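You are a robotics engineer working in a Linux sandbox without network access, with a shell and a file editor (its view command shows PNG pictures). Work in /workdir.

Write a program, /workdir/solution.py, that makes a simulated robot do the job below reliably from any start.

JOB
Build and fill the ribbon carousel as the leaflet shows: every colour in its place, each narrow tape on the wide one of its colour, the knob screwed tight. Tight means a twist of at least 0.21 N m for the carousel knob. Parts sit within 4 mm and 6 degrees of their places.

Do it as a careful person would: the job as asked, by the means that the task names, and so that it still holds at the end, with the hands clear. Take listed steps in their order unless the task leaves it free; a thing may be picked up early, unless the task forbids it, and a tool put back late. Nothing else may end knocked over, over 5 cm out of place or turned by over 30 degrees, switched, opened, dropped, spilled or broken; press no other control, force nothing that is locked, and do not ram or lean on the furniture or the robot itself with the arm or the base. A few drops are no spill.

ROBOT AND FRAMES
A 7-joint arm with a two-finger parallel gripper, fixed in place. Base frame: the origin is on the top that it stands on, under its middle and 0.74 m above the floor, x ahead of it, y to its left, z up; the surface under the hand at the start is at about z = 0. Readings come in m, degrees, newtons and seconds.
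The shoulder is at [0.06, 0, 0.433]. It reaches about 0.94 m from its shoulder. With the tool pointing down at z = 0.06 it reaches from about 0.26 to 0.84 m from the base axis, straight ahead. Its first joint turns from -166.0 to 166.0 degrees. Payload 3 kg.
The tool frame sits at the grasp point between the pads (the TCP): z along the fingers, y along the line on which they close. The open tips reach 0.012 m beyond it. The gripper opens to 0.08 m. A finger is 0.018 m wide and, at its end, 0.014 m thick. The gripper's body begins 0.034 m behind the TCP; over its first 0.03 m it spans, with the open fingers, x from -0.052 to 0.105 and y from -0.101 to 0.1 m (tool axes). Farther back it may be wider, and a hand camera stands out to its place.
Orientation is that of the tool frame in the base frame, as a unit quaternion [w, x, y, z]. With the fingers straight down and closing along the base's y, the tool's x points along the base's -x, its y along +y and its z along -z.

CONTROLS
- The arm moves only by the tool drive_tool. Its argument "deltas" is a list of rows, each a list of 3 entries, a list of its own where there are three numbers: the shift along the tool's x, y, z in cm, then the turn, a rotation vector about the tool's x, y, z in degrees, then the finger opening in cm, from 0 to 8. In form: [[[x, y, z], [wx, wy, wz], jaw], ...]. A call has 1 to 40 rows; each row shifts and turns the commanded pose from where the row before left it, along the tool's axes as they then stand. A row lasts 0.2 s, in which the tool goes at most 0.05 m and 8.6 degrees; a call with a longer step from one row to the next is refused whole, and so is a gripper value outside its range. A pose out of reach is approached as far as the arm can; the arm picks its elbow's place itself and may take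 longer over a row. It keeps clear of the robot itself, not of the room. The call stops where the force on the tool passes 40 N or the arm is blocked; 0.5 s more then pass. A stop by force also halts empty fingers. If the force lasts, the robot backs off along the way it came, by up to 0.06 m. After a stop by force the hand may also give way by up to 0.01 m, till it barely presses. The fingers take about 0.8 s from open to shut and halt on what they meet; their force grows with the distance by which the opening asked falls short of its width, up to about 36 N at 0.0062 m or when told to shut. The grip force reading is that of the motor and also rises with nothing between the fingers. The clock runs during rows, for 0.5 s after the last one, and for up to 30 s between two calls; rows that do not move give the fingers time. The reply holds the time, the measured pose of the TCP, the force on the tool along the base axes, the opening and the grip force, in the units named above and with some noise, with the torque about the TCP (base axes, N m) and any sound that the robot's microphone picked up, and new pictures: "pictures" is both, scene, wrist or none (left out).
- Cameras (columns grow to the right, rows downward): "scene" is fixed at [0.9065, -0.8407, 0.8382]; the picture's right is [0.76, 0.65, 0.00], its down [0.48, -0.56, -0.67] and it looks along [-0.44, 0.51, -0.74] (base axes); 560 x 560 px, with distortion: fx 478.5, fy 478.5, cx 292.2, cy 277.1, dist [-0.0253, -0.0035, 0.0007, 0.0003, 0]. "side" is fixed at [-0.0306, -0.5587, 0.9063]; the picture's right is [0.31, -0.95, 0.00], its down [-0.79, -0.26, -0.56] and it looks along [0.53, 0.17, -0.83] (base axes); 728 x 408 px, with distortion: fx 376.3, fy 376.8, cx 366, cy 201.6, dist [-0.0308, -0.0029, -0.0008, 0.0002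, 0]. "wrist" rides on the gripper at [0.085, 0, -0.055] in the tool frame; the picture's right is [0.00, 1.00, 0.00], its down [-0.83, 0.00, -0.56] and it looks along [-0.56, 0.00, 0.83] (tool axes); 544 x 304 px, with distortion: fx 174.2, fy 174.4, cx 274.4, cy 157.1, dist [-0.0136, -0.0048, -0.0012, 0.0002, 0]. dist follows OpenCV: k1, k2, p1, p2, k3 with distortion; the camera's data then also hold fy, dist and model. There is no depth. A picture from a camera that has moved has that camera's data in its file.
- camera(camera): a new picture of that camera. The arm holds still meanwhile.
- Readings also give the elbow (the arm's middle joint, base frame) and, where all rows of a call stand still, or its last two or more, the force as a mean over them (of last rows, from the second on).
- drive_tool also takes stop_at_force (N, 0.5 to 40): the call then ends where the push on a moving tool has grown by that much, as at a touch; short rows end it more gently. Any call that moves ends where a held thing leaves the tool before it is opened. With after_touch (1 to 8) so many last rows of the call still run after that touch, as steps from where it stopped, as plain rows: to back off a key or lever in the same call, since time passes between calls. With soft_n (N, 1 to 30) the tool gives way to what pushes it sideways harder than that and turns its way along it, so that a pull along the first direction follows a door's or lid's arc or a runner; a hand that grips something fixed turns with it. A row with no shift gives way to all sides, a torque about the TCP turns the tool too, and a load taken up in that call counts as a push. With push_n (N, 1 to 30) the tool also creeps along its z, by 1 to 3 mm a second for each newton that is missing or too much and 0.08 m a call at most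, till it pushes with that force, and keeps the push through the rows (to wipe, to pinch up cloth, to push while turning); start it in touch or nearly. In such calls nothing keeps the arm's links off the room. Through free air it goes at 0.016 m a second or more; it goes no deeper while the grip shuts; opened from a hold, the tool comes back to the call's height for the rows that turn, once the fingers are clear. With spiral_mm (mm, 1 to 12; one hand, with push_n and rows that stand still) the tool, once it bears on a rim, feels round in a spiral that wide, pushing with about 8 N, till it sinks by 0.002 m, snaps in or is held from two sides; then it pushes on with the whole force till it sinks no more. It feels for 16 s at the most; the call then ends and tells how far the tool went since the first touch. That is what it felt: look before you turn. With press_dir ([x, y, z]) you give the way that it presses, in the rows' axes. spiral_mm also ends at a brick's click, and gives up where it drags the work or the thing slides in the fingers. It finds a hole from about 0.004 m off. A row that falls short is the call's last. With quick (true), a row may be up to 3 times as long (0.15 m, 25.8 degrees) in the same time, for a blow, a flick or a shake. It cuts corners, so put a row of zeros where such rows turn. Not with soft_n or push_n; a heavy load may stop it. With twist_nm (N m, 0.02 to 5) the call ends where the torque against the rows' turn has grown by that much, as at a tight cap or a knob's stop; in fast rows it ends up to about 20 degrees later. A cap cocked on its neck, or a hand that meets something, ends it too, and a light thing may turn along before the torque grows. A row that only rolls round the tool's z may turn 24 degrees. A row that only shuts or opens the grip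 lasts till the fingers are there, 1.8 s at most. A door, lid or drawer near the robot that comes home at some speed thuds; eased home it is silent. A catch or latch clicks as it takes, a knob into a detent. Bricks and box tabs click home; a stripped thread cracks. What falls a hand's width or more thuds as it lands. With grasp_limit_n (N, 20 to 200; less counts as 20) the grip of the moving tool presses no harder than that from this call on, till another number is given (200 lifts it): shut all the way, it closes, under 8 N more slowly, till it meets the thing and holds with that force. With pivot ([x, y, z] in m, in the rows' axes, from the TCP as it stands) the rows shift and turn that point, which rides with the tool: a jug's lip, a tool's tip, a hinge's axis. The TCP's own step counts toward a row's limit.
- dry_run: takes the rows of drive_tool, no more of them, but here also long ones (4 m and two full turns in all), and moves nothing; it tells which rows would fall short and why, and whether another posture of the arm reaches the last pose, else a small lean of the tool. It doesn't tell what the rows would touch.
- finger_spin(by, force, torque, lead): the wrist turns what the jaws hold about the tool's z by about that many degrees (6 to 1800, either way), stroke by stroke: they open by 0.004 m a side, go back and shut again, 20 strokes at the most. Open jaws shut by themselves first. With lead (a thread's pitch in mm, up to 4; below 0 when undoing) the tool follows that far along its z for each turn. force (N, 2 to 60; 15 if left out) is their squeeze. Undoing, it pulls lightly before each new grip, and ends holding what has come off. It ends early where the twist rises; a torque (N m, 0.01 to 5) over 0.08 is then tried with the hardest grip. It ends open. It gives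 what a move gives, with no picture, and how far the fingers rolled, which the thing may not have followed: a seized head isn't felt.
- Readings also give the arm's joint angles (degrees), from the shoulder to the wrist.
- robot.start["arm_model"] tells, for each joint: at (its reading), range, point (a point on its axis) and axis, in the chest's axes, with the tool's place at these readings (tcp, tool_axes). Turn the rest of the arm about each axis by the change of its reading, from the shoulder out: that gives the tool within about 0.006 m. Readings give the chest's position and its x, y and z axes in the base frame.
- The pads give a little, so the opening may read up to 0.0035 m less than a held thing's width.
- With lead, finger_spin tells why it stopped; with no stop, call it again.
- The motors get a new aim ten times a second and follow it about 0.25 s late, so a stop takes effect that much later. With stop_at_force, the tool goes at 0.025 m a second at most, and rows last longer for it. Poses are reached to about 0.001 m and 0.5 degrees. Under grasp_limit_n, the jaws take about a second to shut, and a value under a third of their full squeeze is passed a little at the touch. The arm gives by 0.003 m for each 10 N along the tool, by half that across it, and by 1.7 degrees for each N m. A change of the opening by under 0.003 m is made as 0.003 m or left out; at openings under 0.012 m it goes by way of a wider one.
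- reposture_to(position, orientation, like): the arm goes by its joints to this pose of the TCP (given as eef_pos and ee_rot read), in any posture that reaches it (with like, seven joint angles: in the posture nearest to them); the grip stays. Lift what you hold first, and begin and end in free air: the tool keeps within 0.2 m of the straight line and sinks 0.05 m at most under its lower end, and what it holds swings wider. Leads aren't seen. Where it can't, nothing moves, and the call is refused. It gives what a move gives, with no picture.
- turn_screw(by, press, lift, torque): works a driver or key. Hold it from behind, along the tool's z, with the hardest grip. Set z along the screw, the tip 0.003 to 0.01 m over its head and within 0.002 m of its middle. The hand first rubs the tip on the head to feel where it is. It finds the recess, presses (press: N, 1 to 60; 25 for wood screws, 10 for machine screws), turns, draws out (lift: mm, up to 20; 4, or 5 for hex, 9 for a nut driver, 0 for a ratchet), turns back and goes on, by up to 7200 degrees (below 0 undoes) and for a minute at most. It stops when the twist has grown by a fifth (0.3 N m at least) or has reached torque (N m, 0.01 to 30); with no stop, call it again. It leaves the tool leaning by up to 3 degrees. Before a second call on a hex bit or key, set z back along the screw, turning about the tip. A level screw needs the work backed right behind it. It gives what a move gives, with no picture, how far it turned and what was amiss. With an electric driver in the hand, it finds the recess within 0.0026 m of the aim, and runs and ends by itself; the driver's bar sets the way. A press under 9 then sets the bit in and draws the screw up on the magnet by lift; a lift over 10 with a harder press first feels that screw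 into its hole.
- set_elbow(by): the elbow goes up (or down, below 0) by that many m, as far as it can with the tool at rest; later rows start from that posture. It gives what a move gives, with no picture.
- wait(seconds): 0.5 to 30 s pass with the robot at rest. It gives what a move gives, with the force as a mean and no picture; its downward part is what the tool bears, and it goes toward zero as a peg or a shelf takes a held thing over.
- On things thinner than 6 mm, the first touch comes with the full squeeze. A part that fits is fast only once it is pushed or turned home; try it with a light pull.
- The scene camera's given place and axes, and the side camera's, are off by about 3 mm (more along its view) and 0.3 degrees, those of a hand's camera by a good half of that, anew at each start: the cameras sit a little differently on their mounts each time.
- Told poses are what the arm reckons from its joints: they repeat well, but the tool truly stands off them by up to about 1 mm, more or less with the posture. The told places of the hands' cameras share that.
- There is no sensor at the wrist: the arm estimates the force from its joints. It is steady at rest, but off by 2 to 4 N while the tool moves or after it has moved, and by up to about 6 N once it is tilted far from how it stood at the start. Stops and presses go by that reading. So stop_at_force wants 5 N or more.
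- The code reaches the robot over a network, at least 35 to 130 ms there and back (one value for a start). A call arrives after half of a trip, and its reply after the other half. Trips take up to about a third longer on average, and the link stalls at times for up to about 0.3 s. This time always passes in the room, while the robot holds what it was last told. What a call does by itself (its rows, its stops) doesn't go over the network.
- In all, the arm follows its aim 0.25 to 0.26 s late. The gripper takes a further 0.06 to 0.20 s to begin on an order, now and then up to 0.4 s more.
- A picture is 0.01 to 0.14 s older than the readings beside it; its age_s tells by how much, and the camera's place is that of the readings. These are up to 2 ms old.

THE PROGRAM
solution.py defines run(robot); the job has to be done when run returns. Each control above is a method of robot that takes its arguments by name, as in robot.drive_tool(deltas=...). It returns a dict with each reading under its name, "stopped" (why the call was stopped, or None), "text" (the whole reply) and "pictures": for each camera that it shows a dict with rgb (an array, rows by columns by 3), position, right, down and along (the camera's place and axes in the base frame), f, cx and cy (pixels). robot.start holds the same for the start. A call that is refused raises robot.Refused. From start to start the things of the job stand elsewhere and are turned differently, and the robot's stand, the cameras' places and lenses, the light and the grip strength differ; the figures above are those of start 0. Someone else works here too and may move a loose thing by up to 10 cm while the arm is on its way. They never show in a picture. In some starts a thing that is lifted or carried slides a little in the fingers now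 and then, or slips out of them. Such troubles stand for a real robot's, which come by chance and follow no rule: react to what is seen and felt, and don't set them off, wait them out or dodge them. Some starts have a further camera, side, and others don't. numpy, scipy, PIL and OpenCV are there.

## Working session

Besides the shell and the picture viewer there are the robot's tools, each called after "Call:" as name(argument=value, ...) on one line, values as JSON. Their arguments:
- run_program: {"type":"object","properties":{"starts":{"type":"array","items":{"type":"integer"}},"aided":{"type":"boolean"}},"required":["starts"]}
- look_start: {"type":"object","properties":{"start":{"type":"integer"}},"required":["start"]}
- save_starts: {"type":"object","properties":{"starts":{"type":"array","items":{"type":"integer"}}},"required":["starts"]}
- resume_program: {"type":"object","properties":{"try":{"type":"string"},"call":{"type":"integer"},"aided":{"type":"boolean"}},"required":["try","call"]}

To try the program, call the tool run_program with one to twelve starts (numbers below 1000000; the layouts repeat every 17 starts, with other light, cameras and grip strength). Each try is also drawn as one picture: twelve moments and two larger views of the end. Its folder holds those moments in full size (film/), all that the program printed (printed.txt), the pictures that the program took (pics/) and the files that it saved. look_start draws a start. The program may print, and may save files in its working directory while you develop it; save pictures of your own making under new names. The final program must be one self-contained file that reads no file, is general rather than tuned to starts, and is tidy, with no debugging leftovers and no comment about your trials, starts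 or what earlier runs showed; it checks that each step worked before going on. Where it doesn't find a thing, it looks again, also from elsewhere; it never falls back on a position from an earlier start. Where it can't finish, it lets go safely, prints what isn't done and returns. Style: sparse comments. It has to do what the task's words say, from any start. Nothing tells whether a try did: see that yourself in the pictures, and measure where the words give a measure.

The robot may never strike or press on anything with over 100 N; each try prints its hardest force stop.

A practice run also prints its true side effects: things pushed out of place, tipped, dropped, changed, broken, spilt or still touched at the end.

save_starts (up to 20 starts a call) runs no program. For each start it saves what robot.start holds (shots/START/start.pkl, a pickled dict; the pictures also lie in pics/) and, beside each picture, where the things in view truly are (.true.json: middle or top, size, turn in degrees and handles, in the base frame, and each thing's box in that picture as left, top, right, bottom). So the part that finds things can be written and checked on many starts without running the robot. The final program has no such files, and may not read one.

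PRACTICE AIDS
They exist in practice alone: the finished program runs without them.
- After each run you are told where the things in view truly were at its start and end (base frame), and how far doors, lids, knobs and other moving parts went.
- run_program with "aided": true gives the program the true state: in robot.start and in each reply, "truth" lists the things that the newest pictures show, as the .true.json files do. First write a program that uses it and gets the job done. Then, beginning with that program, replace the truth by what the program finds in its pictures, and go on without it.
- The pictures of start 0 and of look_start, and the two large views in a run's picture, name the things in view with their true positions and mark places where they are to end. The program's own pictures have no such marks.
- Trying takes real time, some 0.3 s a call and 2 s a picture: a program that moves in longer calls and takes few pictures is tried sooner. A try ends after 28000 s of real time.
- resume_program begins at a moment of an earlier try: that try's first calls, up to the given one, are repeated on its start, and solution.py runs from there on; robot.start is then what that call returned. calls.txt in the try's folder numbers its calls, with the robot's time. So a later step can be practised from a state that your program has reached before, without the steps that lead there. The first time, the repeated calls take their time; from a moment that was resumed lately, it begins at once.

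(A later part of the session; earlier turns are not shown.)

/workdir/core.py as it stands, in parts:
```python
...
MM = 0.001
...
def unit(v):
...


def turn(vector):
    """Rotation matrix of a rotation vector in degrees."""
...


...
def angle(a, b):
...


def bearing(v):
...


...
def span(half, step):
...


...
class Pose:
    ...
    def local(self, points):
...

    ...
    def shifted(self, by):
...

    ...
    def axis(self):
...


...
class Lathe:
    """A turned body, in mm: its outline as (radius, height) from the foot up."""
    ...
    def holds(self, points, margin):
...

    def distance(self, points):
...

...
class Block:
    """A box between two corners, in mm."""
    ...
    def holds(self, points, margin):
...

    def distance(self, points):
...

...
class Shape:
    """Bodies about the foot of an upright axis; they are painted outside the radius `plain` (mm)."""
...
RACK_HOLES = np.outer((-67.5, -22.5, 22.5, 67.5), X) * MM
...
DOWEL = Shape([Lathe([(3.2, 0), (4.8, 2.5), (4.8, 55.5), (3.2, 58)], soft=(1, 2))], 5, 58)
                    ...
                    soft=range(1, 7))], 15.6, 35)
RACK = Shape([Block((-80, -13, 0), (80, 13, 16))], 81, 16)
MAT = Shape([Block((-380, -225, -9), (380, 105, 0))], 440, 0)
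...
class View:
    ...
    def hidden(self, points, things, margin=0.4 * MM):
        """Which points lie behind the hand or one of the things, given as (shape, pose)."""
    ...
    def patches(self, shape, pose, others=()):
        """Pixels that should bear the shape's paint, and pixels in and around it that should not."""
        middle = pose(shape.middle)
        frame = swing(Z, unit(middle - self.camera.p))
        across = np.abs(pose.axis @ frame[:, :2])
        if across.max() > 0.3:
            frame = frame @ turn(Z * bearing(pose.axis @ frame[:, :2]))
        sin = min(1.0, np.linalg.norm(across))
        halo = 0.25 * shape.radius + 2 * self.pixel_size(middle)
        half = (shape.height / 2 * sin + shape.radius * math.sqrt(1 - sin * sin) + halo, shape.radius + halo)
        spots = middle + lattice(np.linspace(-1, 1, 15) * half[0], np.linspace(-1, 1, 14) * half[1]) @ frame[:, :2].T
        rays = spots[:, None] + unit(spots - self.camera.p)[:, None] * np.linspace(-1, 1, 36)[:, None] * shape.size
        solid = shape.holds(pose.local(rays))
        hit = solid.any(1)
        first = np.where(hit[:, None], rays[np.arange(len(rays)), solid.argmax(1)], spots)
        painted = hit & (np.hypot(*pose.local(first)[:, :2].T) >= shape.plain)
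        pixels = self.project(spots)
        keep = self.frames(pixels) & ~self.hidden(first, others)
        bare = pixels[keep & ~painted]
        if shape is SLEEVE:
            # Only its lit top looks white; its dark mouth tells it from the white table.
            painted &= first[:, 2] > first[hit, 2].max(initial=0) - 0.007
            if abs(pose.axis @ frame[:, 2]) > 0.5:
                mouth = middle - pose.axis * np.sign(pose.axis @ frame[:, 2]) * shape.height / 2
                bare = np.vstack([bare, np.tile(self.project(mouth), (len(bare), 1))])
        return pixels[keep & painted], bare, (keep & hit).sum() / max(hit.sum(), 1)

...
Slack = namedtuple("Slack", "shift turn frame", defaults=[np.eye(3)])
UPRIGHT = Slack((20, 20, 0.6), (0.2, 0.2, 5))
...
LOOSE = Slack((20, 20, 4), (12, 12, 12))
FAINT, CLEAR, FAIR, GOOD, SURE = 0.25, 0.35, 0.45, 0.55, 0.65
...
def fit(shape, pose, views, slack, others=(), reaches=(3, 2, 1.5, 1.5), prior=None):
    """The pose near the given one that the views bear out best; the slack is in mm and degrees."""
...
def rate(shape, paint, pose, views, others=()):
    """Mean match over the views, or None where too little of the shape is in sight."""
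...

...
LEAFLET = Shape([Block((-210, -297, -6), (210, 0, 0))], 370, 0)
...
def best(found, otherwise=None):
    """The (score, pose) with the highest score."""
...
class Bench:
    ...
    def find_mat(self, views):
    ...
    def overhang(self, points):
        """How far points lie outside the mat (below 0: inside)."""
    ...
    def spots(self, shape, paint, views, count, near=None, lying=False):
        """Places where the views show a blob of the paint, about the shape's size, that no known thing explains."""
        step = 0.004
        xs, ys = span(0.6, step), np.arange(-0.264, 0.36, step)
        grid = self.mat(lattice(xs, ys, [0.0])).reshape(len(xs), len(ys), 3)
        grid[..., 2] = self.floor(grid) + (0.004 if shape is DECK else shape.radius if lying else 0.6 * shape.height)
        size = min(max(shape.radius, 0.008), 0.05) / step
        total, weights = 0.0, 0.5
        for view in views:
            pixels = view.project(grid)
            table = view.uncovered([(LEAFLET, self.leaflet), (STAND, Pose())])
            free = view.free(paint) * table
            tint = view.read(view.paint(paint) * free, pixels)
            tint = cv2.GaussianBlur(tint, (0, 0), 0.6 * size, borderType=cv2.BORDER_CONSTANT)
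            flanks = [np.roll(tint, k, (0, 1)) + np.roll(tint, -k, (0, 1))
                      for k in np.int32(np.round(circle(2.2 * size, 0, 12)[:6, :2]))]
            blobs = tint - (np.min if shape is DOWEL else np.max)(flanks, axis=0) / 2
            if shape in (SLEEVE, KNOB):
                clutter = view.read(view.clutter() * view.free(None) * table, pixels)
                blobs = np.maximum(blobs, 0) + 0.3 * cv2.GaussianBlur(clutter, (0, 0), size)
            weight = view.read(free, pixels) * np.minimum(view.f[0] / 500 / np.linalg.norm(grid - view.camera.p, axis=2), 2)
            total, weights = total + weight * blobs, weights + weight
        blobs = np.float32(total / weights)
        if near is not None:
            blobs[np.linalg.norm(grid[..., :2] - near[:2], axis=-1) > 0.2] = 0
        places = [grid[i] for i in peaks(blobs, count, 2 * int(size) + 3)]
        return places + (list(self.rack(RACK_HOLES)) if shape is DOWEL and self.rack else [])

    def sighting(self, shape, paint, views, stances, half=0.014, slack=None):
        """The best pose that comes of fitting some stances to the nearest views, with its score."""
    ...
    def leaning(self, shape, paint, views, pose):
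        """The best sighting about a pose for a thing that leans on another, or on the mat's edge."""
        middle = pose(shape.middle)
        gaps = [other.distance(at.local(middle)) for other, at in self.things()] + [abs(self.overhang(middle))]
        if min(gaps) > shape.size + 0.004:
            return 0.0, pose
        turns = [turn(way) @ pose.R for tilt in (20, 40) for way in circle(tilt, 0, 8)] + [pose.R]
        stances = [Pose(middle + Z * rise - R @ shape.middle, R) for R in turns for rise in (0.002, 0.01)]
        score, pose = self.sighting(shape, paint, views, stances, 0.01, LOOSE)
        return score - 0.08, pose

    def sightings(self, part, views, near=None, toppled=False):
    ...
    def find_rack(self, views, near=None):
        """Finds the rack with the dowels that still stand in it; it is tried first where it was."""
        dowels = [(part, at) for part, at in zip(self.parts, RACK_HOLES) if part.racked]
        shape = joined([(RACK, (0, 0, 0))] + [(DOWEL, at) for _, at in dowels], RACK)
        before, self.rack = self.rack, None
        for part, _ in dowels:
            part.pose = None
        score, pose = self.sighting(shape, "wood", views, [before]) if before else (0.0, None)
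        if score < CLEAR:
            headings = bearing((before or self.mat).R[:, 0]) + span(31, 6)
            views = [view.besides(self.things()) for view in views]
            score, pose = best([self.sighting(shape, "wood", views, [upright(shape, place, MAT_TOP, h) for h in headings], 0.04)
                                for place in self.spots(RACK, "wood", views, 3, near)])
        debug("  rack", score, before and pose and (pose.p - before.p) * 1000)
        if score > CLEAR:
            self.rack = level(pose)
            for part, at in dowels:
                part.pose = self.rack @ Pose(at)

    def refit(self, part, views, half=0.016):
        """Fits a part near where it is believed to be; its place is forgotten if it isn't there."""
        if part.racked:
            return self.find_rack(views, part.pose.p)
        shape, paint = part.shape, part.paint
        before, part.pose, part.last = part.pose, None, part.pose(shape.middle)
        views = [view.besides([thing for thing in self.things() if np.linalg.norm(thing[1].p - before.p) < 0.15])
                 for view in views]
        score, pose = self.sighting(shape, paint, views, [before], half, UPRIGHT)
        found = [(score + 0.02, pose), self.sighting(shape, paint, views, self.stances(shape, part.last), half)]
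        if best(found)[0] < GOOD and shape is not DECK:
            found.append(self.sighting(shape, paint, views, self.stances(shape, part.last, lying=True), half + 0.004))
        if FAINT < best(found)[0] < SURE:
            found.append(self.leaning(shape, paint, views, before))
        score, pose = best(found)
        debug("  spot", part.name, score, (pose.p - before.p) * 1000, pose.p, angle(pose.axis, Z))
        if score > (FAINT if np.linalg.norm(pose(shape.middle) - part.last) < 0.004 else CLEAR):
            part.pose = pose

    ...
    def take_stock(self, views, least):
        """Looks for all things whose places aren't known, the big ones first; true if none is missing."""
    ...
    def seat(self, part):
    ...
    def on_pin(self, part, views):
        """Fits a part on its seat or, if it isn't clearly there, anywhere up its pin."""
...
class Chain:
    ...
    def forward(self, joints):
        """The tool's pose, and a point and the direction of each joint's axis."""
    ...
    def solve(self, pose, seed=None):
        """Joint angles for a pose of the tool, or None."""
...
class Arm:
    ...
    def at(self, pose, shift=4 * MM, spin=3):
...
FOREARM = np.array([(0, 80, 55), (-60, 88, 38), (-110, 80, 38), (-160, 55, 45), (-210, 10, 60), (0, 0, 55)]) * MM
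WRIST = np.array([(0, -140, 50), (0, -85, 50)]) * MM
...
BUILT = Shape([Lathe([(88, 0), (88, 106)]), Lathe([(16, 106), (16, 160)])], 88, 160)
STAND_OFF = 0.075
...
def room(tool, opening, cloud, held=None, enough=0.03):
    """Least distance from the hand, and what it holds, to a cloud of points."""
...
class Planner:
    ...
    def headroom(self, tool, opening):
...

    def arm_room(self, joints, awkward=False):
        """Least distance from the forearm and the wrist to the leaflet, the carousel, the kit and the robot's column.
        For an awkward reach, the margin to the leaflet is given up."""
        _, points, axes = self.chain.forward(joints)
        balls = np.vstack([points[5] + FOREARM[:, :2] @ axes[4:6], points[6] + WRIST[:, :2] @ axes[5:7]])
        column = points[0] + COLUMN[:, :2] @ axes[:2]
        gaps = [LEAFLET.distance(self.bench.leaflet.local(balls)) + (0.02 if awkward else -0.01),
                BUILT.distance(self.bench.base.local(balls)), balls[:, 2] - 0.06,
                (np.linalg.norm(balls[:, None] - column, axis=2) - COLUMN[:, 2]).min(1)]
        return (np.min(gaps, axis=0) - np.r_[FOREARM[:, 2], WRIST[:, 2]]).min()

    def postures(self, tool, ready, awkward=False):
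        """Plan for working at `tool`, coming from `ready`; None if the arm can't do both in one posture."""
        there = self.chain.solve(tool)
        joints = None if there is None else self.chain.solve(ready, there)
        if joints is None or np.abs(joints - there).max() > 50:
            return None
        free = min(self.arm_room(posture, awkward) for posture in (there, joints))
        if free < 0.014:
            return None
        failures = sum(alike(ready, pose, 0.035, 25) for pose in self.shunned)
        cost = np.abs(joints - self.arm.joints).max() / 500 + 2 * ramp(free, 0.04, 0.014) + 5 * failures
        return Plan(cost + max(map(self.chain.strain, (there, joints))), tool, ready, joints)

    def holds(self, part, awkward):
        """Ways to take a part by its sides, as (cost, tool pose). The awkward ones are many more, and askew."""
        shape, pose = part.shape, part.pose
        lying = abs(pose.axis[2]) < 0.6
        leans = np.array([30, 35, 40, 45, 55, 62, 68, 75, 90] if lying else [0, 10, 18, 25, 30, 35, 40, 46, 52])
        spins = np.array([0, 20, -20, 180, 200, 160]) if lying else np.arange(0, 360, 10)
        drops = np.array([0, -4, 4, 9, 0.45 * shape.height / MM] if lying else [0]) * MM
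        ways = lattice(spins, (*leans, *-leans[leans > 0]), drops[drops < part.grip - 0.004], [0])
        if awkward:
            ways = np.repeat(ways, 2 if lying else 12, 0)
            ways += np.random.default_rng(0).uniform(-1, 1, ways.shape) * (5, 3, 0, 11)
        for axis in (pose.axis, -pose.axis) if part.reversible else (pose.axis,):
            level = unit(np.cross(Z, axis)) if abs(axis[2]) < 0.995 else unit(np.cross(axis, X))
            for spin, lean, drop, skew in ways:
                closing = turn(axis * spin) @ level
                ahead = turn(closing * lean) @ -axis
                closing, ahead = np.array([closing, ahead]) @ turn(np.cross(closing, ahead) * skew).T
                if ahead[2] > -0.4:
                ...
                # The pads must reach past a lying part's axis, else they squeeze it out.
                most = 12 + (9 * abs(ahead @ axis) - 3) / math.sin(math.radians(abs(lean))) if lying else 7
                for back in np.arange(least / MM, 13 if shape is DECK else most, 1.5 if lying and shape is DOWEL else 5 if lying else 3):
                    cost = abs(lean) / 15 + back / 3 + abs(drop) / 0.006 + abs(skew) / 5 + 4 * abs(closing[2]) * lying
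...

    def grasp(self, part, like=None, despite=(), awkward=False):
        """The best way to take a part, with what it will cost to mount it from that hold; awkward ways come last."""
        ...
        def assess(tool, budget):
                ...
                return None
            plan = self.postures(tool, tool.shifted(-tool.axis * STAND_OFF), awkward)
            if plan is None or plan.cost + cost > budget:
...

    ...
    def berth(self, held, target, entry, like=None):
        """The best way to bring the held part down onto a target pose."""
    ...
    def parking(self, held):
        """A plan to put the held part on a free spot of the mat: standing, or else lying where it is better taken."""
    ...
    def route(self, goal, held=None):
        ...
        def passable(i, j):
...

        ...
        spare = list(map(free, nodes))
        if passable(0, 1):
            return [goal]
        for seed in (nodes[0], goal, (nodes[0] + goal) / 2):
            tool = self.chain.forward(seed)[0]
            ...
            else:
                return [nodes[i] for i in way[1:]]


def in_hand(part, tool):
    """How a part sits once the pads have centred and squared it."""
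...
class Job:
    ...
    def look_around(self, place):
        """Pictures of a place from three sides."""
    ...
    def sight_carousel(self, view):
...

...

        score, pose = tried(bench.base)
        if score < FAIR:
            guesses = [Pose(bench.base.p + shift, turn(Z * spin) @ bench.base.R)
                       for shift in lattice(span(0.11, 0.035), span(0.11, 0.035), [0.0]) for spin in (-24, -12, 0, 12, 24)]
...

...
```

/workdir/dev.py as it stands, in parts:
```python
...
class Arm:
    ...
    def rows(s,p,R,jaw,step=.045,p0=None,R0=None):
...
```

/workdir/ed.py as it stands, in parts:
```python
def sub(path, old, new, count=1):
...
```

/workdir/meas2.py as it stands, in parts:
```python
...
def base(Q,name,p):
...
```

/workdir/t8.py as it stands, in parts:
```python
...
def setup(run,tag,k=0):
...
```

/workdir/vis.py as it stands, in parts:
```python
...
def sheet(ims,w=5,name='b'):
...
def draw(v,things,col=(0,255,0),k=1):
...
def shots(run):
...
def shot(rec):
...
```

View /workdir/view/b.png

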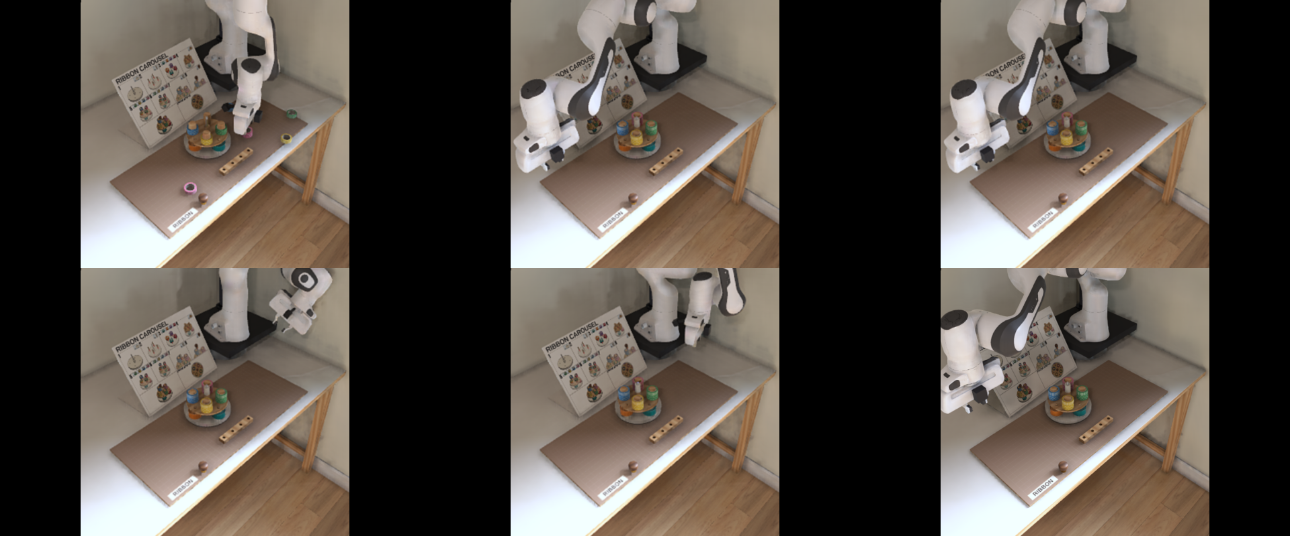

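```bash
cd /workdir && python3 - <<'EOF'
from ed import *
sub('e_plan.py','''        if passable(0, 1):
            return [goal]
''','''        if passable(0, 1):
            return self.pieces(nodes[0], goal)
''')
sub('e_plan.py','''                return [nodes[i] for i in way[1:]]
''','''                return [joints for i, j in zip(way, way[1:]) for joints in self.pieces(nodes[i], nodes[j])]

    def pieces(self, a, b):
        """Cuts a way by the joints into pieces so straight that the robot follows them as they are."""
        start, middle, end = (self.chain.forward(joints)[0].p for joints in (a, (a + b) / 2, b))
        if np.linalg.norm(middle - (start + end) / 2) < 0.12 and middle[2] > min(start[2], end[2]) - 0.035:
            return [b]
        return self.pieces(a, (a + b) / 2) + self.pieces((a + b) / 2, b)
''')
sub('c_world.py','''        blobs = np.float32(total / weights)
''','''        blobs = np.float32(total / weights) * (self.overhang(grid) < 0.15)
''')
sub('c_world.py','xs, ys = span(0.6, step), np.arange(-0.264, 0.36, step)','xs, ys = span(0.56, step), np.arange(-0.264, 0.29, step)')
sub('c_world.py','''        score, pose = self.sighting(shape, paint, views, stances, 0.01, LOOSE)
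        return score - 0.08, pose
''','''        score, pose = self.sighting(shape, paint, views, stances, 0.01, LOOSE)
        return score - 0.05, pose
''')
sub('c_world.py','''            found.append(self.leaning(shape, paint, views, before))
''','''            score, pose = self.leaning(shape, paint, views, before)
            found.append(((score - 0.03) * (score > GOOD + 0.05), pose))
''')
sub('b_see.py','''            if abs(pose.axis @ frame[:, 2]) > 0.5:
                mouth = middle - pose.axis * np.sign(pose.axis @ frame[:, 2]) * shape.height / 2
                bare''','''            mouth = middle - pose.axis * np.sign(pose.axis @ frame[:, 2]) * shape.height / 2
            if abs(pose.axis @ frame[:, 2]) > 0.5 and not self.hidden(mouth[None], others)[0]:
                bare''')
sub('f_job.py','''        if score < FAIR:
            views = self.look_around(seat.p)''','''        if score < FAIR or np.linalg.norm(pose.p - seat.p) > 0.0035:
            views = self.look_around(seat.p)''')
EOF
./build.sh -n; cat > /tmp/q.py <<'EOF'
import sys; sys.path.insert(0,'/workdir')
from vis import *
import core
core.debug=lambda *a: print(*a)
r=shots('026_start38'); ims=[]
for i in (80,82):
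    vs,b,h,p=shot(r[i]); p.pose=None; s,po=b.on_pin(p,vs); print(i,round(s,2),((po.p-b.seat(p).p)*1000).round(1))
for i,rec in enumerate(r):
    if rec[0]=='dowel 4' and rec[1] in('far','near') and len(ims)<4:
        vs,b,h,p=shot(rec); b.find_rack(vs)
        ims.append(cv2.resize(draw(vs[0],[(RACK,b.rack),(DOWEL,p.pose)],k=2),None,fx=.6,fy=.6,interpolation=cv2.INTER_AREA))
sheet(ims,2)
EOF
python3 /tmp/q.py; grep -n "== dowel 4" -A18 runs/026_start38/log.txt | cut -c1-120;  grep -n "== deck" -A16 runs/026_start35/log.txt | cut -c1-180
```

```text
80 0.7 [-0.7  0.6  0. ]
82 0.67 [-0.3  1.6  0.4]
  rack 0.5261575551053238 [ 0.47296238 -0.93253322  0.37390133]
  rack 0.43209365806299416 [-5.82263556 -2.15072351 -0.85875395]
  rack 0.3823843931971027 [-7.51549923 -2.76174352 -0.2514198 ]
  rack 0.4224912810681125 [-7.35458476  0.44572026  0.27426984]
75:== dowel 4 call 87 t 156.7
76- grasp dowel 4 1.35 [0.0, 0.0, -1.0] -150.0
77-route 2 [[0.273, -0.452, 0.163], [0.427, -0.322, 0.122]] [-41.0, 27.0, 0.0, 137.0, -0.0, 16.0, -71.0]
78-  rack 0.526 [0.473, -0.9325, 0.3739]
79- grasp dowel 4 1.347 [0.0, 0.0, -1.0] -150.0
80-  rack 0.432 [-5.82, -2.15, -0.86]
81-  rack 0.523 [6.04, 1.43, 0.34]
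82- grasp dowel 4 1.347 [0.0, 0.0, -1.0] -150.0
83-  rack 0.382 [-7.52, -2.76, -0.25]
84-  rack 0.533 [7.56, 3.34, 0.22]
85- grasp dowel 4 1.345 [0.0, 0.0, -1.0] -150.0
86-  rack 0.422 [-7.35, 0.45, 0.27]
87-  force 37.1
88-  closed 0.009 0.01 [0.01, 0.0, 37.9]
89- berth 0.98 39.659
90-route 2 [[0.329, -0.3, 0.13], [0.335, -0.39, 0.088]] [-55.0, 32.0, -0.0, 137.0, -0.0, 11.0, 86.0]
91-  held 0.623 [-0.29, -0.35, -0.21] [0.01, 0.09, -0.0]
92-  base 0.578 [0.76, -0.04, 0.0] -0.521
93-  gap [0.37, 0.13, 15.41] 0.0
139:== deck call 149 t 252.9
140- grasp deck 0.248 [0.0, -0.0, -1.0] 100.0
141-route 2 [[0.27, -0.326, 0.211], [0.252, -0.679, 0.111]] [-74.0, 54.0, 0.0, 85.0, 0.0, 41.0, 6.0]
142-  spot deck 0.708 [1.65, 0.18, 0.78] [0.2536, -0.6793, 0.0101] 0.167
143- grasp deck 0.161 [0.0, -0.0, -1.0] 100.0
144-  spot deck 0.675 [-0.22, 0.01, -0.01] [0.2534, -0.6792, 0.0101] 0.181
145-  force 40.9
146-  closed 0.021 0.022 [0.05, 0.0, 27.2]
147- berth 0.157 100.303
148-route 2 [[0.284, -0.551, 0.187], [0.272, -0.39, 0.191]] [-61.0, 11.0, 0.0, 148.0, 0.0, 21.0, 18.0]
149-  held 0.658 [-0.65, 0.34, -0.21] [0.0, 0.13, 0.18]
150-  gap [0.26, 0.12, 70.41] 25.511
151-FORCE40 drive_tool 164 {'push_n': 5, 'spiral_mm': 3, 'press_dir': [-0.0003618374391521512, -4.795639915730731e-05, 0.9999999333869245]}
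152-  spiral stopped in row 2: the force on the tool passed its limit at 40 N (the readings are from after the stop); the commanded pose is now the measured one
153-  gap [0.16, 0.12, 20.91] 25.511
154-  after 0.517 [0.08, 0.48, 0.94] 0.225
155-== wide green tape call 167 t 283.4
```

View /workdir/view/b.png

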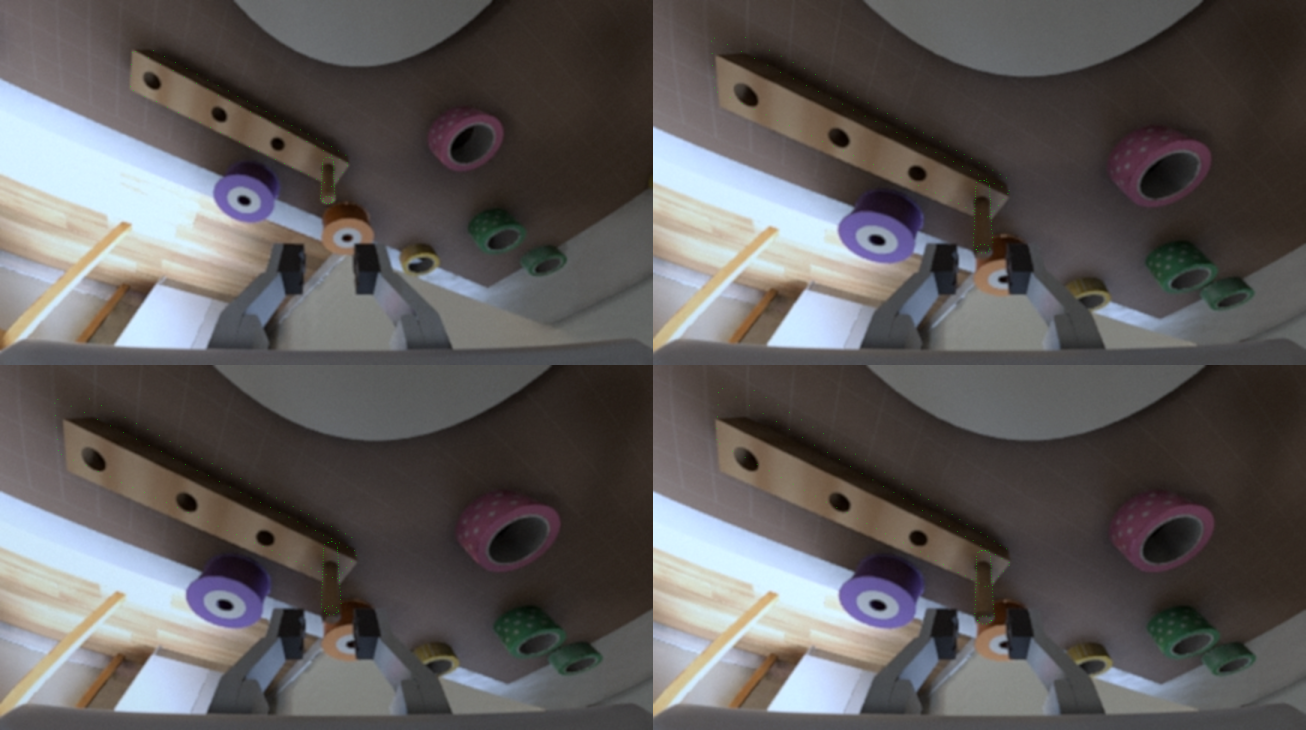

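```bash
cd /workdir && cat > /tmp/q.py <<'EOF'
import sys; sys.path.insert(0,'/workdir')
from vis import *
import core
core.debug=lambda *a: None
for run in ('026_start38','026_start36','026_start34'):
  r=shots(run)
  for i,rec in enumerate(r):
    if rec[0]=='dowel 4' and rec[1] in('far',):
        vs,b,h,p=shot(rec); b.find_rack(vs)
        out=[]
        for rad in (4.5,5,5.5,6,6.5):
            sh=Shape([Lathe([(rad,15.8),(rad,16)],at=at[:2]/MM) for at in RACK_HOLES[:3]],81,16)
            po=fit(sh,b.rack,vs,Slack((1,1,.3),(.1,.1,.5)))
            out.append((rad,round(rate(sh,None,po,vs),2),(b.rack.local(po.p)*1000).round(1).tolist()))
        print(out); break
EOF
python3 /tmp/q.py; cat t13.py; cat > t22.py <<'EOF'
from t8 import *
import collections
b,a,pl,p=setup('026_start34','narrow blue tape',2)
print(p.pose.p,p.pose.axis,'shoulder',a.chain.shoulder,a.chain.reach,'leaflet',b.leaflet.p,b.leaflet.R[:,0], 'mat',b.mat.local(p.pose.p))
cloud=b.cloud(p,near=p.pose.p); own=p.pose(p.shape.skin); why=collections.Counter(); rows=[]
for cost,tool in pl.holds(p,True):
    if pl.headroom(tool,p.jaw)<MM: why['head']+=1; continue
    if room(tool,p.jaw,own)<3*MM: why['own']+=1; continue
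    ready=tool.shifted(-tool.axis*STAND_OFF)
    there=a.chain.solve(tool)
    if there is None: why['ik']+=1; continue
    j=a.chain.solve(ready,there)
    if j is None or np.abs(j-there).max()>50: why['ik2']+=1; continue
    free=min(room(tool.shifted(-tool.axis*k),p.jaw,cloud) for k in (0,.02,.045))
    ar=[pl.arm_room(q,True) for q in (there,j)]
    rows.append((min(ar),ar,free,tool.axis.round(2),round(bearing(tool.R[:,0])),there.round()))
print(why,len(rows))
for r in sorted(rows,key=lambda r:-r[0])[:10]: print(np.round(r[1],4),round(r[2],4),*r[3:])
EOF
python3 t22.py
```

```text
[(4.5, 0.92, [-0.3, 0.1, 0.1]), (5, 0.96, [0.0, -0.2, 0.0]), (5.5, 0.96, [0.1, -0.3, -0.1]), (6, 0.91, [0.6, -0.6, -0.0]), (6.5, 0.67, [1.4, -0.9, 0.0])]
[(4.5, 0.72, [-0.6, -0.5, 0.0]), (5, 0.94, [0.0, 0.1, 0.1]), (5.5, 0.96, [0.1, 0.3, 0.0]), (6, 0.95, [0.1, 0.4, -0.1]), (6.5, 0.71, [1.0, 0.8, 0.0])]
[(4.5, 0.88, [-0.6, 0.2, 0.0]), (5, 0.97, [0.1, -0.1, 0.0]), (5.5, 0.97, [0.1, -0.2, -0.1]), (6, 0.96, [0.3, -0.3, -0.1]), (6.5, 0.69, [1.0, -1.0, 0.0])]
# plan every part of recorded layouts in order
from t8 import *
for run in sys.argv[1:]:
    b,a,pl,p=setup(run,'dowel 1'); out=[]; t=time.time()
    for p in b.parts:
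        if p.pose:
            plan=pl.grasp(p)
            if not plan: out.append(f'{p.name} NONE')
            else:
                h=in_hand(p,plan.tool); m=pl.berth(h,b.seat(p),p.entry); p.pose=None
                if not m:
                    pk=pl.parking(h); out.append(f'{p.name} {plan.cost:.0f} slant{angle(h.pose.axis,-Z):.0f} park {pk and round(pk.cost,1)}')
                elif plan.cost>6: out.append(f'{p.name} {plan.cost:.0f}')
        else: out.append(f'{p.name} unseen')
        p.mounted,p.racked=True,False
    print(run,f'{time.time()-t:.0f}s','; '.join(out))
[ 0.85174575 -0.26369623  0.00522905] [ 0.29476061 -0.00192246  0.9555692 ] shoulder [6.010e-02 7.600e-05 4.333e-01] 0.7193145120479897 leaflet [ 0.51229508 -0.05363747  0.26462894] [ 0.9874737  -0.15778369  0.        ] mat [ 0.39142632  0.05558265 -0.00377095]
Counter({'ik': 4230, 'head': 62}) 135
[-0.0064  0.0339] 0.03 [ 0.49  0.02 -0.87] -2 [ -30.   93.   25.   39.  -16.   25. -202.]
[-0.0081  0.0294] 0.03 [ 0.48  0.01 -0.88] -4 [ -28.   92.   20.   39.  -10.   25. -202.]
[-0.0103  0.0296] 0.03 [ 0.51  0.   -0.86] 1 [ -31.   92.   25.   41.  -19.   22. -202.]
[-0.0113  0.0152] 0.03 [ 0.45 -0.02 -0.89] -175 [-21.  91.   5.  37.   8.  27. -33.]
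[-0.0117  0.0294] 0.03 [ 0.51  0.   -0.86] 1 [ -30.   94.   26.   38.  -20.   23. -202.]
[-0.0119  0.0332] 0.0262 [ 0.56 -0.   -0.83] 6 [ -35.   94.   32.   44.  -31.   18. -202.]
[-0.0136  0.014 ] 0.03 [ 0.45 -0.03 -0.89] -7 [ -21.   91.    5.   38.    8.   26. -201.]
[-0.0147  0.0125] 0.03 [ 0.45 -0.03 -0.89] -7 [ -21.   93.    7.   34.    4.   27. -200.]
[-0.0149  0.0131] 0.03 [ 0.43 -0.04 -0.9 ] -2 [ -21.   92.    7.   35.    2.   28. -202.]
[-0.0159  0.0259] 0.03 [ 0.49 -0.04 -0.87] 8 [ -30.   93.   25.   40.  -26.   23. -202.]
```

```bash
cd /workdir && cat > t22.py <<'EOF'
from t8 import *
import collections
b,a,pl,p=setup('026_start34','narrow blue tape',2)
print(a.chain.low,a.chain.high)
def gaps(joints):
    _, points, axes = a.chain.forward(joints)
    balls = np.vstack([points[5] + FOREARM[:, :2] @ axes[4:6], points[6] + WRIST[:, :2] @ axes[5:7]]); r=np.r_[FOREARM[:, 2], WRIST[:, 2]]
    g=np.array([LEAFLET.distance(b.leaflet.local(balls)),BUILT.distance(b.base.local(balls)), balls[:, 2] - 0.06])-r
    return (g.min(1)*1000).round(),g.argmin(1)
cloud=b.cloud(p,near=p.pose.p); own=p.pose(p.shape.skin); why=collections.Counter(); rows=[]
for aw in (False,True):
  for cost,tool in pl.holds(p,aw):
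    if pl.headroom(tool,p.jaw)<MM or room(tool,p.jaw,own)<3*MM: continue
    there=a.chain.solve(tool)
    if there is None: continue
    why[aw]+=1
    for sw in (-90,-60,-30,0,30,60,90):
        seed=there+np.array([-sw*.3,0,sw,0,-sw,0,0])
        q=a.chain.solve(tool,seed)
        if q is not None: rows.append((gaps(q)[0].min(),aw,sw,round(cost,1),gaps(q),tool.axis.round(2),round(bearing(tool.R[:,0])),q.round()))
print(why)
for sw in (-90,-60,-30,0,30,60,90):
    for r in sorted([r for r in rows if r[2]==sw],key=lambda r:-r[0])[:2]: print(*r[1:])
EOF
python3 t22.py
```

```text
[-164.  -99. -164.    6. -164.  -33. -209.] [164.  99. 164. 174. 164. 179. 119.]
Counter({True: 135, False: 14})
True -90 6.0 (array([-23., 132.,  61.]), array([1, 5, 5])) [ 0.45 -0.02 -0.89] -175 [-12.  93. -16.  34.  39.  30. -42.]
True -90 5.6 (array([-26., 104.,  51.]), array([0, 5, 5])) [ 0.49  0.02 -0.87] -2 [ -30.   93.   25.   39.  -16.   25. -202.]
True -60 6.0 (array([-23., 132.,  61.]), array([1, 5, 5])) [ 0.45 -0.02 -0.89] -175 [-12.  93. -16.  34.  39.  30. -42.]
True -60 5.6 (array([-26., 104.,  51.]), array([0, 5, 5])) [ 0.49  0.02 -0.87] -2 [ -30.   93.   25.   39.  -16.   25. -202.]
True -30 6.0 (array([-23., 132.,  61.]), array([1, 5, 5])) [ 0.45 -0.02 -0.89] -175 [-13.  93. -16.  34.  38.  30. -42.]
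True -30 5.6 (array([-26., 104.,  51.]), array([0, 5, 5])) [ 0.49  0.02 -0.87] -2 [ -30.   93.   25.   39.  -16.   25. -202.]
True 0 5.6 (array([-26., 104.,  51.]), array([0, 5, 5])) [ 0.49  0.02 -0.87] -2 [ -30.   93.   25.   39.  -16.   25. -202.]
True 0 5.8 (array([-28., 108.,  53.]), array([0, 5, 5])) [ 0.48  0.01 -0.88] -4 [ -28.   92.   20.   39.  -10.   25. -202.]
True 30 5.8 (array([-25., 103.,  51.]), array([0, 5, 5])) [ 0.48  0.01 -0.88] -4 [ -31.   94.   29.   38.  -24.   26. -197.]
True 30 5.6 (array([-25., 101.,  50.]), array([0, 5, 5])) [ 0.49  0.02 -0.87] -2 [ -32.   94.   30.   38.  -24.   26. -199.]
True 60 5.8 (array([-25., 103.,  52.]), array([0, 5, 5])) [ 0.48  0.01 -0.88] -4 [ -31.   94.   29.   38.  -24.   26. -197.]
True 60 5.6 (array([-25., 101.,  50.]), array([0, 5, 5])) [ 0.49  0.02 -0.87] -2 [ -32.   94.   30.   38.  -25.   26. -199.]
True 90 5.8 (array([-25., 103.,  52.]), array([0, 5, 5])) [ 0.48  0.01 -0.88] -4 [ -31.   94.   29.   38.  -24.   26. -197.]
True 90 5.6 (array([-25., 101.,  50.]), array([0, 5, 5])) [ 0.49  0.02 -0.87] -2 [ -32.   94.   30.   38.  -25.   26. -199.]
```

```bash
cd /workdir && cat >> t22.py <<'EOF'
print('---- swivel')
def swivel(ch,joints,step):
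    tool,points,axes=ch.forward(joints)
    J=np.c_[np.cross(axes,tool.p-points),.2*axes].T
    n=np.linalg.svd(J)[2][-1]; n*=np.sign(n[2])
    return ch.solve(tool,joints+n*step)
tools=[t for c,t in sorted(pl.holds(p,False),key=lambda x:x[0]) if pl.headroom(t,p.jaw)>=MM and room(t,p.jaw,own)>=3*MM and a.chain.solve(t) is not None]
for tool in tools[:3]:
    print(tool.axis.round(2),round(bearing(tool.R[:,0])))
    for sgn in (1,-1):
        q=a.chain.solve(tool)
        for k in range(7):
            q=swivel(a.chain,q,sgn*20)
            if q is None: break
            print('  ',sgn,k,q.round(),gaps(q),a.chain.forward(q)[1][3].round(2))
EOF
python3 t22.py | sed -n '/swivel/,$p'
```

```text
---- swivel
[ 0.47 -0.13 -0.87] -8
   1 0 [ -23.   93.   11.   37.  -14.   22. -186.] (array([-55., 110.,  41.]), array([0, 5, 0])) [ 0.35 -0.11  0.34]
   1 1 [ -26.   94.   18.   36.  -25.   23. -182.] (array([-51., 106.,  39.]), array([0, 5, 0])) [ 0.35 -0.11  0.33]
   1 2 [ -26.   94.   18.   36.  -26.   23. -181.] (array([-51., 106.,  39.]), array([0, 5, 0])) [ 0.35 -0.11  0.33]
   1 3 [ -26.   94.   18.   36.  -27.   23. -181.] (array([-50., 106.,  39.]), array([0, 5, 0])) [ 0.35 -0.11  0.33]
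   1 4 [ -27.   94.   19.   36.  -27.   23. -181.] (array([-50., 106.,  38.]), array([0, 5, 0])) [ 0.35 -0.12  0.33]
   1 5 [ -27.   94.   19.   36.  -28.   23. -181.] (array([-50., 105.,  38.]), array([0, 5, 0])) [ 0.35 -0.12  0.33]
   1 6 [ -27.   94.   20.   36.  -29.   23. -180.] (array([-50., 105.,  38.]), array([0, 5, 0])) [ 0.35 -0.12  0.33]
   -1 0 [ -15.   93.   -8.   37.   18.   22. -198.] (array([-43., 123.,  42.]), array([0, 5, 5])) [ 0.36 -0.09  0.34]
   -1 1 [ -11.   94.  -16.   35.   30.   24. -202.] (array([-37., 128.,  43.]), array([2, 5, 5])) [ 0.36 -0.08  0.33]
   -1 2 [ -11.   94.  -16.   35.   30.   24. -202.] (array([-37., 128.,  43.]), array([2, 5, 5])) [ 0.36 -0.08  0.33]
   -1 3 [ -11.   94.  -16.   35.   30.   23. -202.] (array([-37., 128.,  43.]), array([2, 5, 5])) [ 0.36 -0.08  0.33]
   -1 4 [ -11.   94.  -16.   36.   30.   23. -202.] (array([-37., 128.,  43.]), array([2, 5, 5])) [ 0.36 -0.08  0.33]
   -1 5 [ -11.   94.  -16.   36.   30.   23. -202.] (array([-37., 128.,  43.]), array([2, 5, 5])) [ 0.36 -0.08  0.33]
   -1 6 [ -11.   94.  -16.   36.   30.   23. -202.] (array([-37., 128.,  43.]), array([2, 5, 5])) [ 0.36 -0.08  0.33]
[ 0.56 -0.14 -0.82] -8
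   1 0 [ -24.   91.   10.   43.  -12.   11. -186.] (array([-52.,  96.,  22.]), array([0, 5, 5])) [ 0.35 -0.11  0.34]
   1 1 [ -28.   93.   17.   42.  -28.   13. -179.] (array([-56.,  89.,  18.]), array([0, 5, 0])) [ 0.35 -0.12  0.34]
   1 2 [ -30.   94.   22.   40.  -37.   14. -176.] (array([-52.,  86.,  15.]), array([0, 5, 0])) [ 0.34 -0.13  0.33]
   1 3 [ -30.   94.   22.   41.  -37.   14. -176.] (array([-52.,  86.,  15.]), array([0, 5, 0])) [ 0.34 -0.13  0.33]
   1 4 [ -30.   94.   22.   41.  -37.   14. -176.] (array([-52.,  86.,  15.]), array([0, 5, 0])) [ 0.34 -0.13  0.33]
   1 5 [ -30.   94.   22.   41.  -37.   14. -175.] (array([-52.,  86.,  15.]), array([0, 5, 0])) [ 0.34 -0.13  0.33]
   1 6 [ -30.   94.   22.   41.  -37.   14. -175.] (array([-52.,  86.,  15.]), array([0, 5, 0])) [ 0.34 -0.13  0.33]
   -1 0 [ -16.   91.   -3.   43.   17.   11. -202.] (array([-43., 114.,  24.]), array([0, 5, 5])) [ 0.36 -0.09  0.35]
   -1 1 [ -17.   91.   -2.   43.   15.   11. -201.] (array([-43., 113.,  24.]), array([0, 5, 5])) [ 0.36 -0.09  0.35]
   -1 2 [ -16.   91.   -2.   43.   16.   11. -201.] (array([-43., 113.,  24.]), array([0, 5, 5])) [ 0.36 -0.09  0.35]
   -1 3 [ -16.   91.   -2.   43.   16.   11. -201.] (array([-43., 113.,  24.]), array([0, 5, 5])) [ 0.36 -0.09  0.35]
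   -1 4 [ -16.   91.   -2.   43.   16.   11. -201.] (array([-43., 113.,  24.]), array([0, 5, 5])) [ 0.36 -0.09  0.35]
   -1 5 [ -16.   91.   -2.   43.   16.   11. -201.] (array([-43., 113.,  24.]), array([0, 5, 5])) [ 0.36 -0.09  0.35]
   -1 6 [ -16.   91.   -2.   43.   16.   11. -201.] (array([-43., 113.,  24.]), array([0, 5, 5])) [ 0.36 -0.09  0.35]
[ 0.47 -0.13 -0.87] -8
   1 0 [ -23.   91.   10.   41.  -14.   20. -185.] (array([-54., 109.,  44.]), array([0, 5, 0])) [ 0.35 -0.11  0.35]
   1 1 [ -28.   92.   19.   39.  -29.   22. -179.] (array([-47., 104.,  40.]), array([0, 5, 0])) [ 0.35 -0.12  0.34]
   1 2 [ -30.   94.   26.   38.  -40.   24. -176.] (array([-44., 102.,  38.]), array([0, 5, 0])) [ 0.35 -0.12  0.34]
   1 3 [ -30.   94.   27.   38.  -40.   24. -176.] (array([-44., 101.,  38.]), array([0, 5, 0])) [ 0.35 -0.12  0.34]
   1 4 [ -30.   94.   27.   38.  -40.   24. -176.] (array([-43., 101.,  38.]), array([0, 5, 0])) [ 0.35 -0.13  0.34]
   1 5 [ -30.   94.   27.   38.  -40.   24. -176.] (array([-43., 101.,  38.]), array([0, 5, 0])) [ 0.35 -0.13  0.34]
   1 6 [ -31.   94.   27.   38.  -41.   24. -176.] (array([-43., 101.,  38.]), array([0, 5, 0])) [ 0.35 -0.13  0.34]
   -1 0 [ -14.   91.   -8.   40.   18.   21. -198.] (array([-44., 124.,  45.]), array([0, 5, 5])) [ 0.36 -0.09  0.35]
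   -1 1 [ -12.   91.  -13.   39.   27.   22. -202.] (array([-38., 128.,  46.]), array([0, 5, 5])) [ 0.36 -0.08  0.34]
   -1 2 [ -12.   91.  -12.   40.   26.   21. -201.] (array([-39., 128.,  46.]), array([0, 5, 5])) [ 0.36 -0.08  0.35]
   -1 3 [ -12.   91.  -13.   40.   26.   21. -202.] (array([-38., 128.,  46.]), array([0, 5, 5])) [ 0.36 -0.08  0.35]
   -1 4 [ -12.   91.  -12.   40.   26.   21. -202.] (array([-38., 128.,  46.]), array([0, 5, 5])) [ 0.36 -0.08  0.35]
   -1 5 [ -12.   91.  -12.   40.   26.   21. -202.] (array([-38., 128.,  46.]), array([0, 5, 5])) [ 0.36 -0.08  0.35]
   -1 6 [ -12.   91.  -12.   40.   26.   21. -202.] (array([-39., 128.,  46.]), array([0, 5, 5])) [ 0.36 -0.08  0.35]
```

```bash
cd /workdir && cat > t23.py <<'EOF'
from t8 import *
import collections
b,a,pl,p=setup('026_start34','narrow blue tape',2)
def gaps(joints):
    _, points, axes = a.chain.forward(joints)
    balls = np.vstack([points[5] + FOREARM[:, :2] @ axes[4:6], points[6] + WRIST[:, :2] @ axes[5:7]]); r=np.r_[FOREARM[:, 2], WRIST[:, 2]]
    return (LEAFLET.distance(b.leaflet.local(balls))-r).min()*1000
own=p.pose(p.shape.skin); rng=np.random.default_rng(0); rows=[]; t=time.time(); axis=p.pose.axis
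while time.time()-t<60:
    ahead=unit(np.array([rng.uniform(.2,.8),rng.uniform(-.1,.6),-rng.uniform(.6,1)]))
    c=unit(np.cross(ahead,axis)); skew=rng.uniform(-25,25); c=turn(ahead*skew)@c*rng.choice((1,-1))
    R=np.c_[np.cross(c,ahead),c,ahead]
    tool=Pose(p.pose(Z*.015)+R@np.array([rng.uniform(-.008,.008),0,-rng.uniform(0,.012)]),R)
    if pl.headroom(tool,p.jaw)<MM: continue
    seg=tool.local(p.pose(np.outer(np.linspace(0,.015,16),Z)))
    n=((np.abs(seg[:,0])<.008)&(seg[:,2]<.011)).sum()
    if n<5: continue
    q=a.chain.solve(tool)
    if q is None: continue
    if room(tool,p.jaw,own)<2*MM: continue
    rows.append((round(gaps(q)),n,round(90-angle(c,axis)),round(angle(ahead,-axis)),ahead.round(2),round(bearing(R[:,0])),(tool.local(p.pose(Z*.015))*1000).round(),q.round()))
print(len(rows))
for lim in (5,10,15,25):
    print('skew<',lim)
    for r in sorted([r for r in rows if abs(r[2])<=lim],key=lambda r:-r[0])[:4]: print(*r)
EOF
python3 t23.py
```

```text
1889
skew< 5
52 6 5 65 [ 0.69  0.33 -0.65] 21 [-3.  0.  8.] [-29.  94.  21.  35.  44.  32.  87.]
50 9 4 70 [ 0.73  0.33 -0.59] 19 [-0. -0.  8.] [-31.  94.  25.  37.  48.  30.  81.]
50 5 4 61 [ 0.64  0.3  -0.71] 20 [-1.  0.  9.] [-28.  93.  19.  35.  38.  31.  95.]
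48 5 4 64 [ 0.68  0.31 -0.67] 19 [-4. -0.  8.] [-29.  93.  21.  36.  41.  30.  91.]
skew< 10
54 5 8 69 [ 0.73  0.34 -0.6 ] 26 [-4. -0.  9.] [-32.  94.  26.  37.  46.  30.  78.]
53 5 7 62 [ 0.65  0.31 -0.7 ] 25 [-4.  0.  9.] [-29.  94.  20.  34.  37.  32.  92.]
52 6 5 65 [ 0.69  0.33 -0.65] 21 [-3.  0.  8.] [-29.  94.  21.  35.  44.  32.  87.]
52 5 8 67 [ 0.71  0.33 -0.63] 27 [-1.  0.  9.] [-31.  93.  25.  38.  44.  30.  80.]
skew< 15
54 5 8 69 [ 0.73  0.34 -0.6 ] 26 [-4. -0.  9.] [-32.  94.  26.  37.  46.  30.  78.]
53 5 7 62 [ 0.65  0.31 -0.7 ] 25 [-4.  0.  9.] [-29.  94.  20.  34.  37.  32.  92.]
52 6 5 65 [ 0.69  0.33 -0.65] 21 [-3.  0.  8.] [-29.  94.  21.  35.  44.  32.  87.]
52 5 8 67 [ 0.71  0.33 -0.63] 27 [-1.  0.  9.] [-31.  93.  25.  38.  44.  30.  80.]
skew< 25
54 5 8 69 [ 0.73  0.34 -0.6 ] 26 [-4. -0.  9.] [-32.  94.  26.  37.  46.  30.  78.]
53 5 7 62 [ 0.65  0.31 -0.7 ] 25 [-4.  0.  9.] [-29.  94.  20.  34.  37.  32.  92.]
52 6 5 65 [ 0.69  0.33 -0.65] 21 [-3.  0.  8.] [-29.  94.  21.  35.  44.  32.  87.]
52 5 8 67 [ 0.71  0.33 -0.63] 27 [-1.  0.  9.] [-31.  93.  25.  38.  44.  30.  80.]
```

```bash
cd /workdir && python3 - <<'EOF'
from ed import *
sub('e_plan.py','''    def arm_room(self, joints, awkward=False):
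        """Least distance from the forearm and the wrist to the leaflet, the carousel, the kit and the robot's column.
        For an awkward reach, the margin to the leaflet is given up."""''','''    def arm_room(self, joints):
        """Least distance from the forearm and the wrist to the leaflet, the carousel, the kit and the robot's column."""''')
sub('e_plan.py',' + (0.02 if awkward else -0.01),',' - 0.01,')
sub('e_plan.py','def postures(self, tool, ready, awkward=False):','def postures(self, tool, ready):')
sub('e_plan.py','self.arm_room(posture, awkward)','self.arm_room(posture)')
sub('e_plan.py','tool.shifted(-tool.axis * STAND_OFF), awkward)','tool.shifted(-tool.axis * STAND_OFF))')
sub('e_plan.py','''        spins = np.array([0, 20, -20, 180, 200, 160]) if lying else np.arange(0, 360, 10)
''','''        if awkward and not lying:
            leans = np.r_[leans, 58, 64, 70]
        spins = np.array([0, 20, -20, 180, 200, 160]) if lying else np.arange(0, 360, 10)
''')
sub('e_plan.py','''if lying else 7
''','''if lying else 9 if awkward else 7
''')
sub('a_head.py','''RACK = Shape([Block((-80, -13, 0), (80, 13, 16))], 81, 16)''','''RACK = Shape([Block((-80, -13, 0), (80, 13, 16))] + [Lathe([(5.4, 15.8), (5.4, 16)], at=at / MM) for at in RACK_HOLES], 81, 16)''')
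sub('c_world.py','''        score, pose = self.sighting(shape, "wood", views, [before]) if before else (0.0, None)
''','''        score, pose = best([self.sighting(shape, "wood", views, [before], half) for half in (0.0, 0.014) if before])
''')
sub('c_world.py','''        score, pose = self.sighting(shape, paint, views, [before], half, UPRIGHT)
''','''        score, pose = best([self.sighting(shape, paint, views, [before], within, UPRIGHT) for within in (0.0, half)])
''')
EOF
./build.sh -n; grep -n "len(shape.bodies)\|RACK" core.py | cut -c1-170
cat > t24.py <<'EOF'
from t8 import *
for run,k in (('026_start34',2),('026_start34',0),('024_start17',0),('020_start0',0),('019_start0',0)):
    try: b,a,pl,p=setup(run,'narrow blue tape',k)
    except Exception as e: print(run,e); continue
    t=time.time(); plan=pl.grasp(p)
    if not plan: print(run,'none',p.pose.p,p.pose.axis); continue
    h=in_hand(p,plan.tool); m=pl.berth(h,b.seat(p),p.entry); p0=p.pose; p.pose=None; pk=pl.parking(h)
    print(run,round(plan.cost,1),plan.tool.axis.round(2),round(bearing(plan.tool.R[:,0])),plan.joints.round(),round(pl.arm_room(a.chain.solve(plan.tool)),3),'held',(h.pose.p*1000).round(),round(angle(h.pose.axis,-Z)),'mount',m and round(m.cost,1),'park',pk and round(pk.cost,1),round(time.time()-t,1))
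EOF
python3 t24.py; cat > /tmp/q.py <<'EOF'
import sys; sys.path.insert(0,'/workdir')
from vis import *
import core
for run in ('026_start38','023_start32','022_start13','026_start36'):
  out=[]
  core.debug=lambda *a: out.append(f'{a[1]:.2f}/{np.linalg.norm(a[2]):.0f}' if a[2] is not None else f'{a[1]:.2f}') if a[0]=='  rack' else None
  r=shots(run)
  vs,b,h,p=shot(r[0]); b.find_mat(vs); b.take_stock(vs,.4)
  for i,rec in enumerate(r):
    if rec[0].startswith('dowel') and rec[1] in('far','near'):
        vs,b,h,p=shot(rec)
        if p.racked: b.find_rack(vs)
  print(run,*out)
EOF
python3 /tmp/q.py
```

```text
226:RACK_HOLES = np.outer((-67.5, -22.5, 22.5, 67.5), X) * MM
240:RACK = Shape([Block((-80, -13, 0), (80, 13, 16))] + [Lathe([(5.4, 15.8), (5.4, 16)], at=at / MM) for at in RACK_HOLES], 81, 16)
743:        return places + (list(self.rack(RACK_HOLES)) if shape is DOWEL and self.rack else [])
764:        return trust * (1 - 0.7 * ramp(inside.mean(), 0.05, 0.3) * (len(shape.bodies) == 1))
791:        dowels = [(part, at) for part, at in zip(self.parts, RACK_HOLES) if part.racked]
792:        shape = joined([(RACK, (0, 0, 0))] + [(DOWEL, at) for _, at in dowels], RACK)
801:                                for place in self.spots(RACK, "wood", views, 3, near)])
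872:        for shapes in ([DECK], [SPOOL, WIDE, NARROW], [RACK], [KNOB, SLEEVE]):
873:            if RACK in shapes and self.rack is None:
899:        things = [(self.carousel(), self.base)] + ([(RACK, self.rack)] if self.rack else [])
026_start34 none [ 0.85174575 -0.26369623  0.00522905] [ 0.29476061 -0.00192246  0.9555692 ]
026_start34 none [ 0.85226484 -0.26530253  0.00557344] [ 0.29648935 -0.00932328  0.95499065]
024_start17 14.0 [ 0.63  0.3  -0.72] 22 [-38.  72.  22.  68.  45.  24.  83.] 0.048 held [-12.  -0.  14.] 60 mount 3.7 park 1.3 19.2
020_start0 list index out of range
019_start0 13.5 [ 0.67  0.26 -0.7 ] 20 [-40.  72.  25.  71.  49.  19.  79.] 0.044 held [-12.  -0.  15.] 61 mount 3.6 park 1.3 21.3
026_start38 0.51 0.59/1 0.53/1 0.58/1 0.61/1 0.57/1 0.56/1 0.57/1 0.54/0 0.54/1 0.53/0
023_start32 0.53 0.44/1 0.42/1 0.50/1 0.47/1 0.55/1 0.62/1 0.60/1 0.64/1
022_start13 0.68 0.50/1 0.42/13 0.47/9 0.43/1 0.41/0 0.39/13 0.41/13 0.41/13 0.39/1 0.42/13 0.50/12 0.45/11 0.44/5 0.70/11 0.69/2 0.65/1 0.57/2 0.64/0 0.51/1 0.49/0
026_start36 0.65 0.65/0 0.68/1 0.72/1 0.71/0 0.70/1 0.73/0 0.78/1 0.78/1
```

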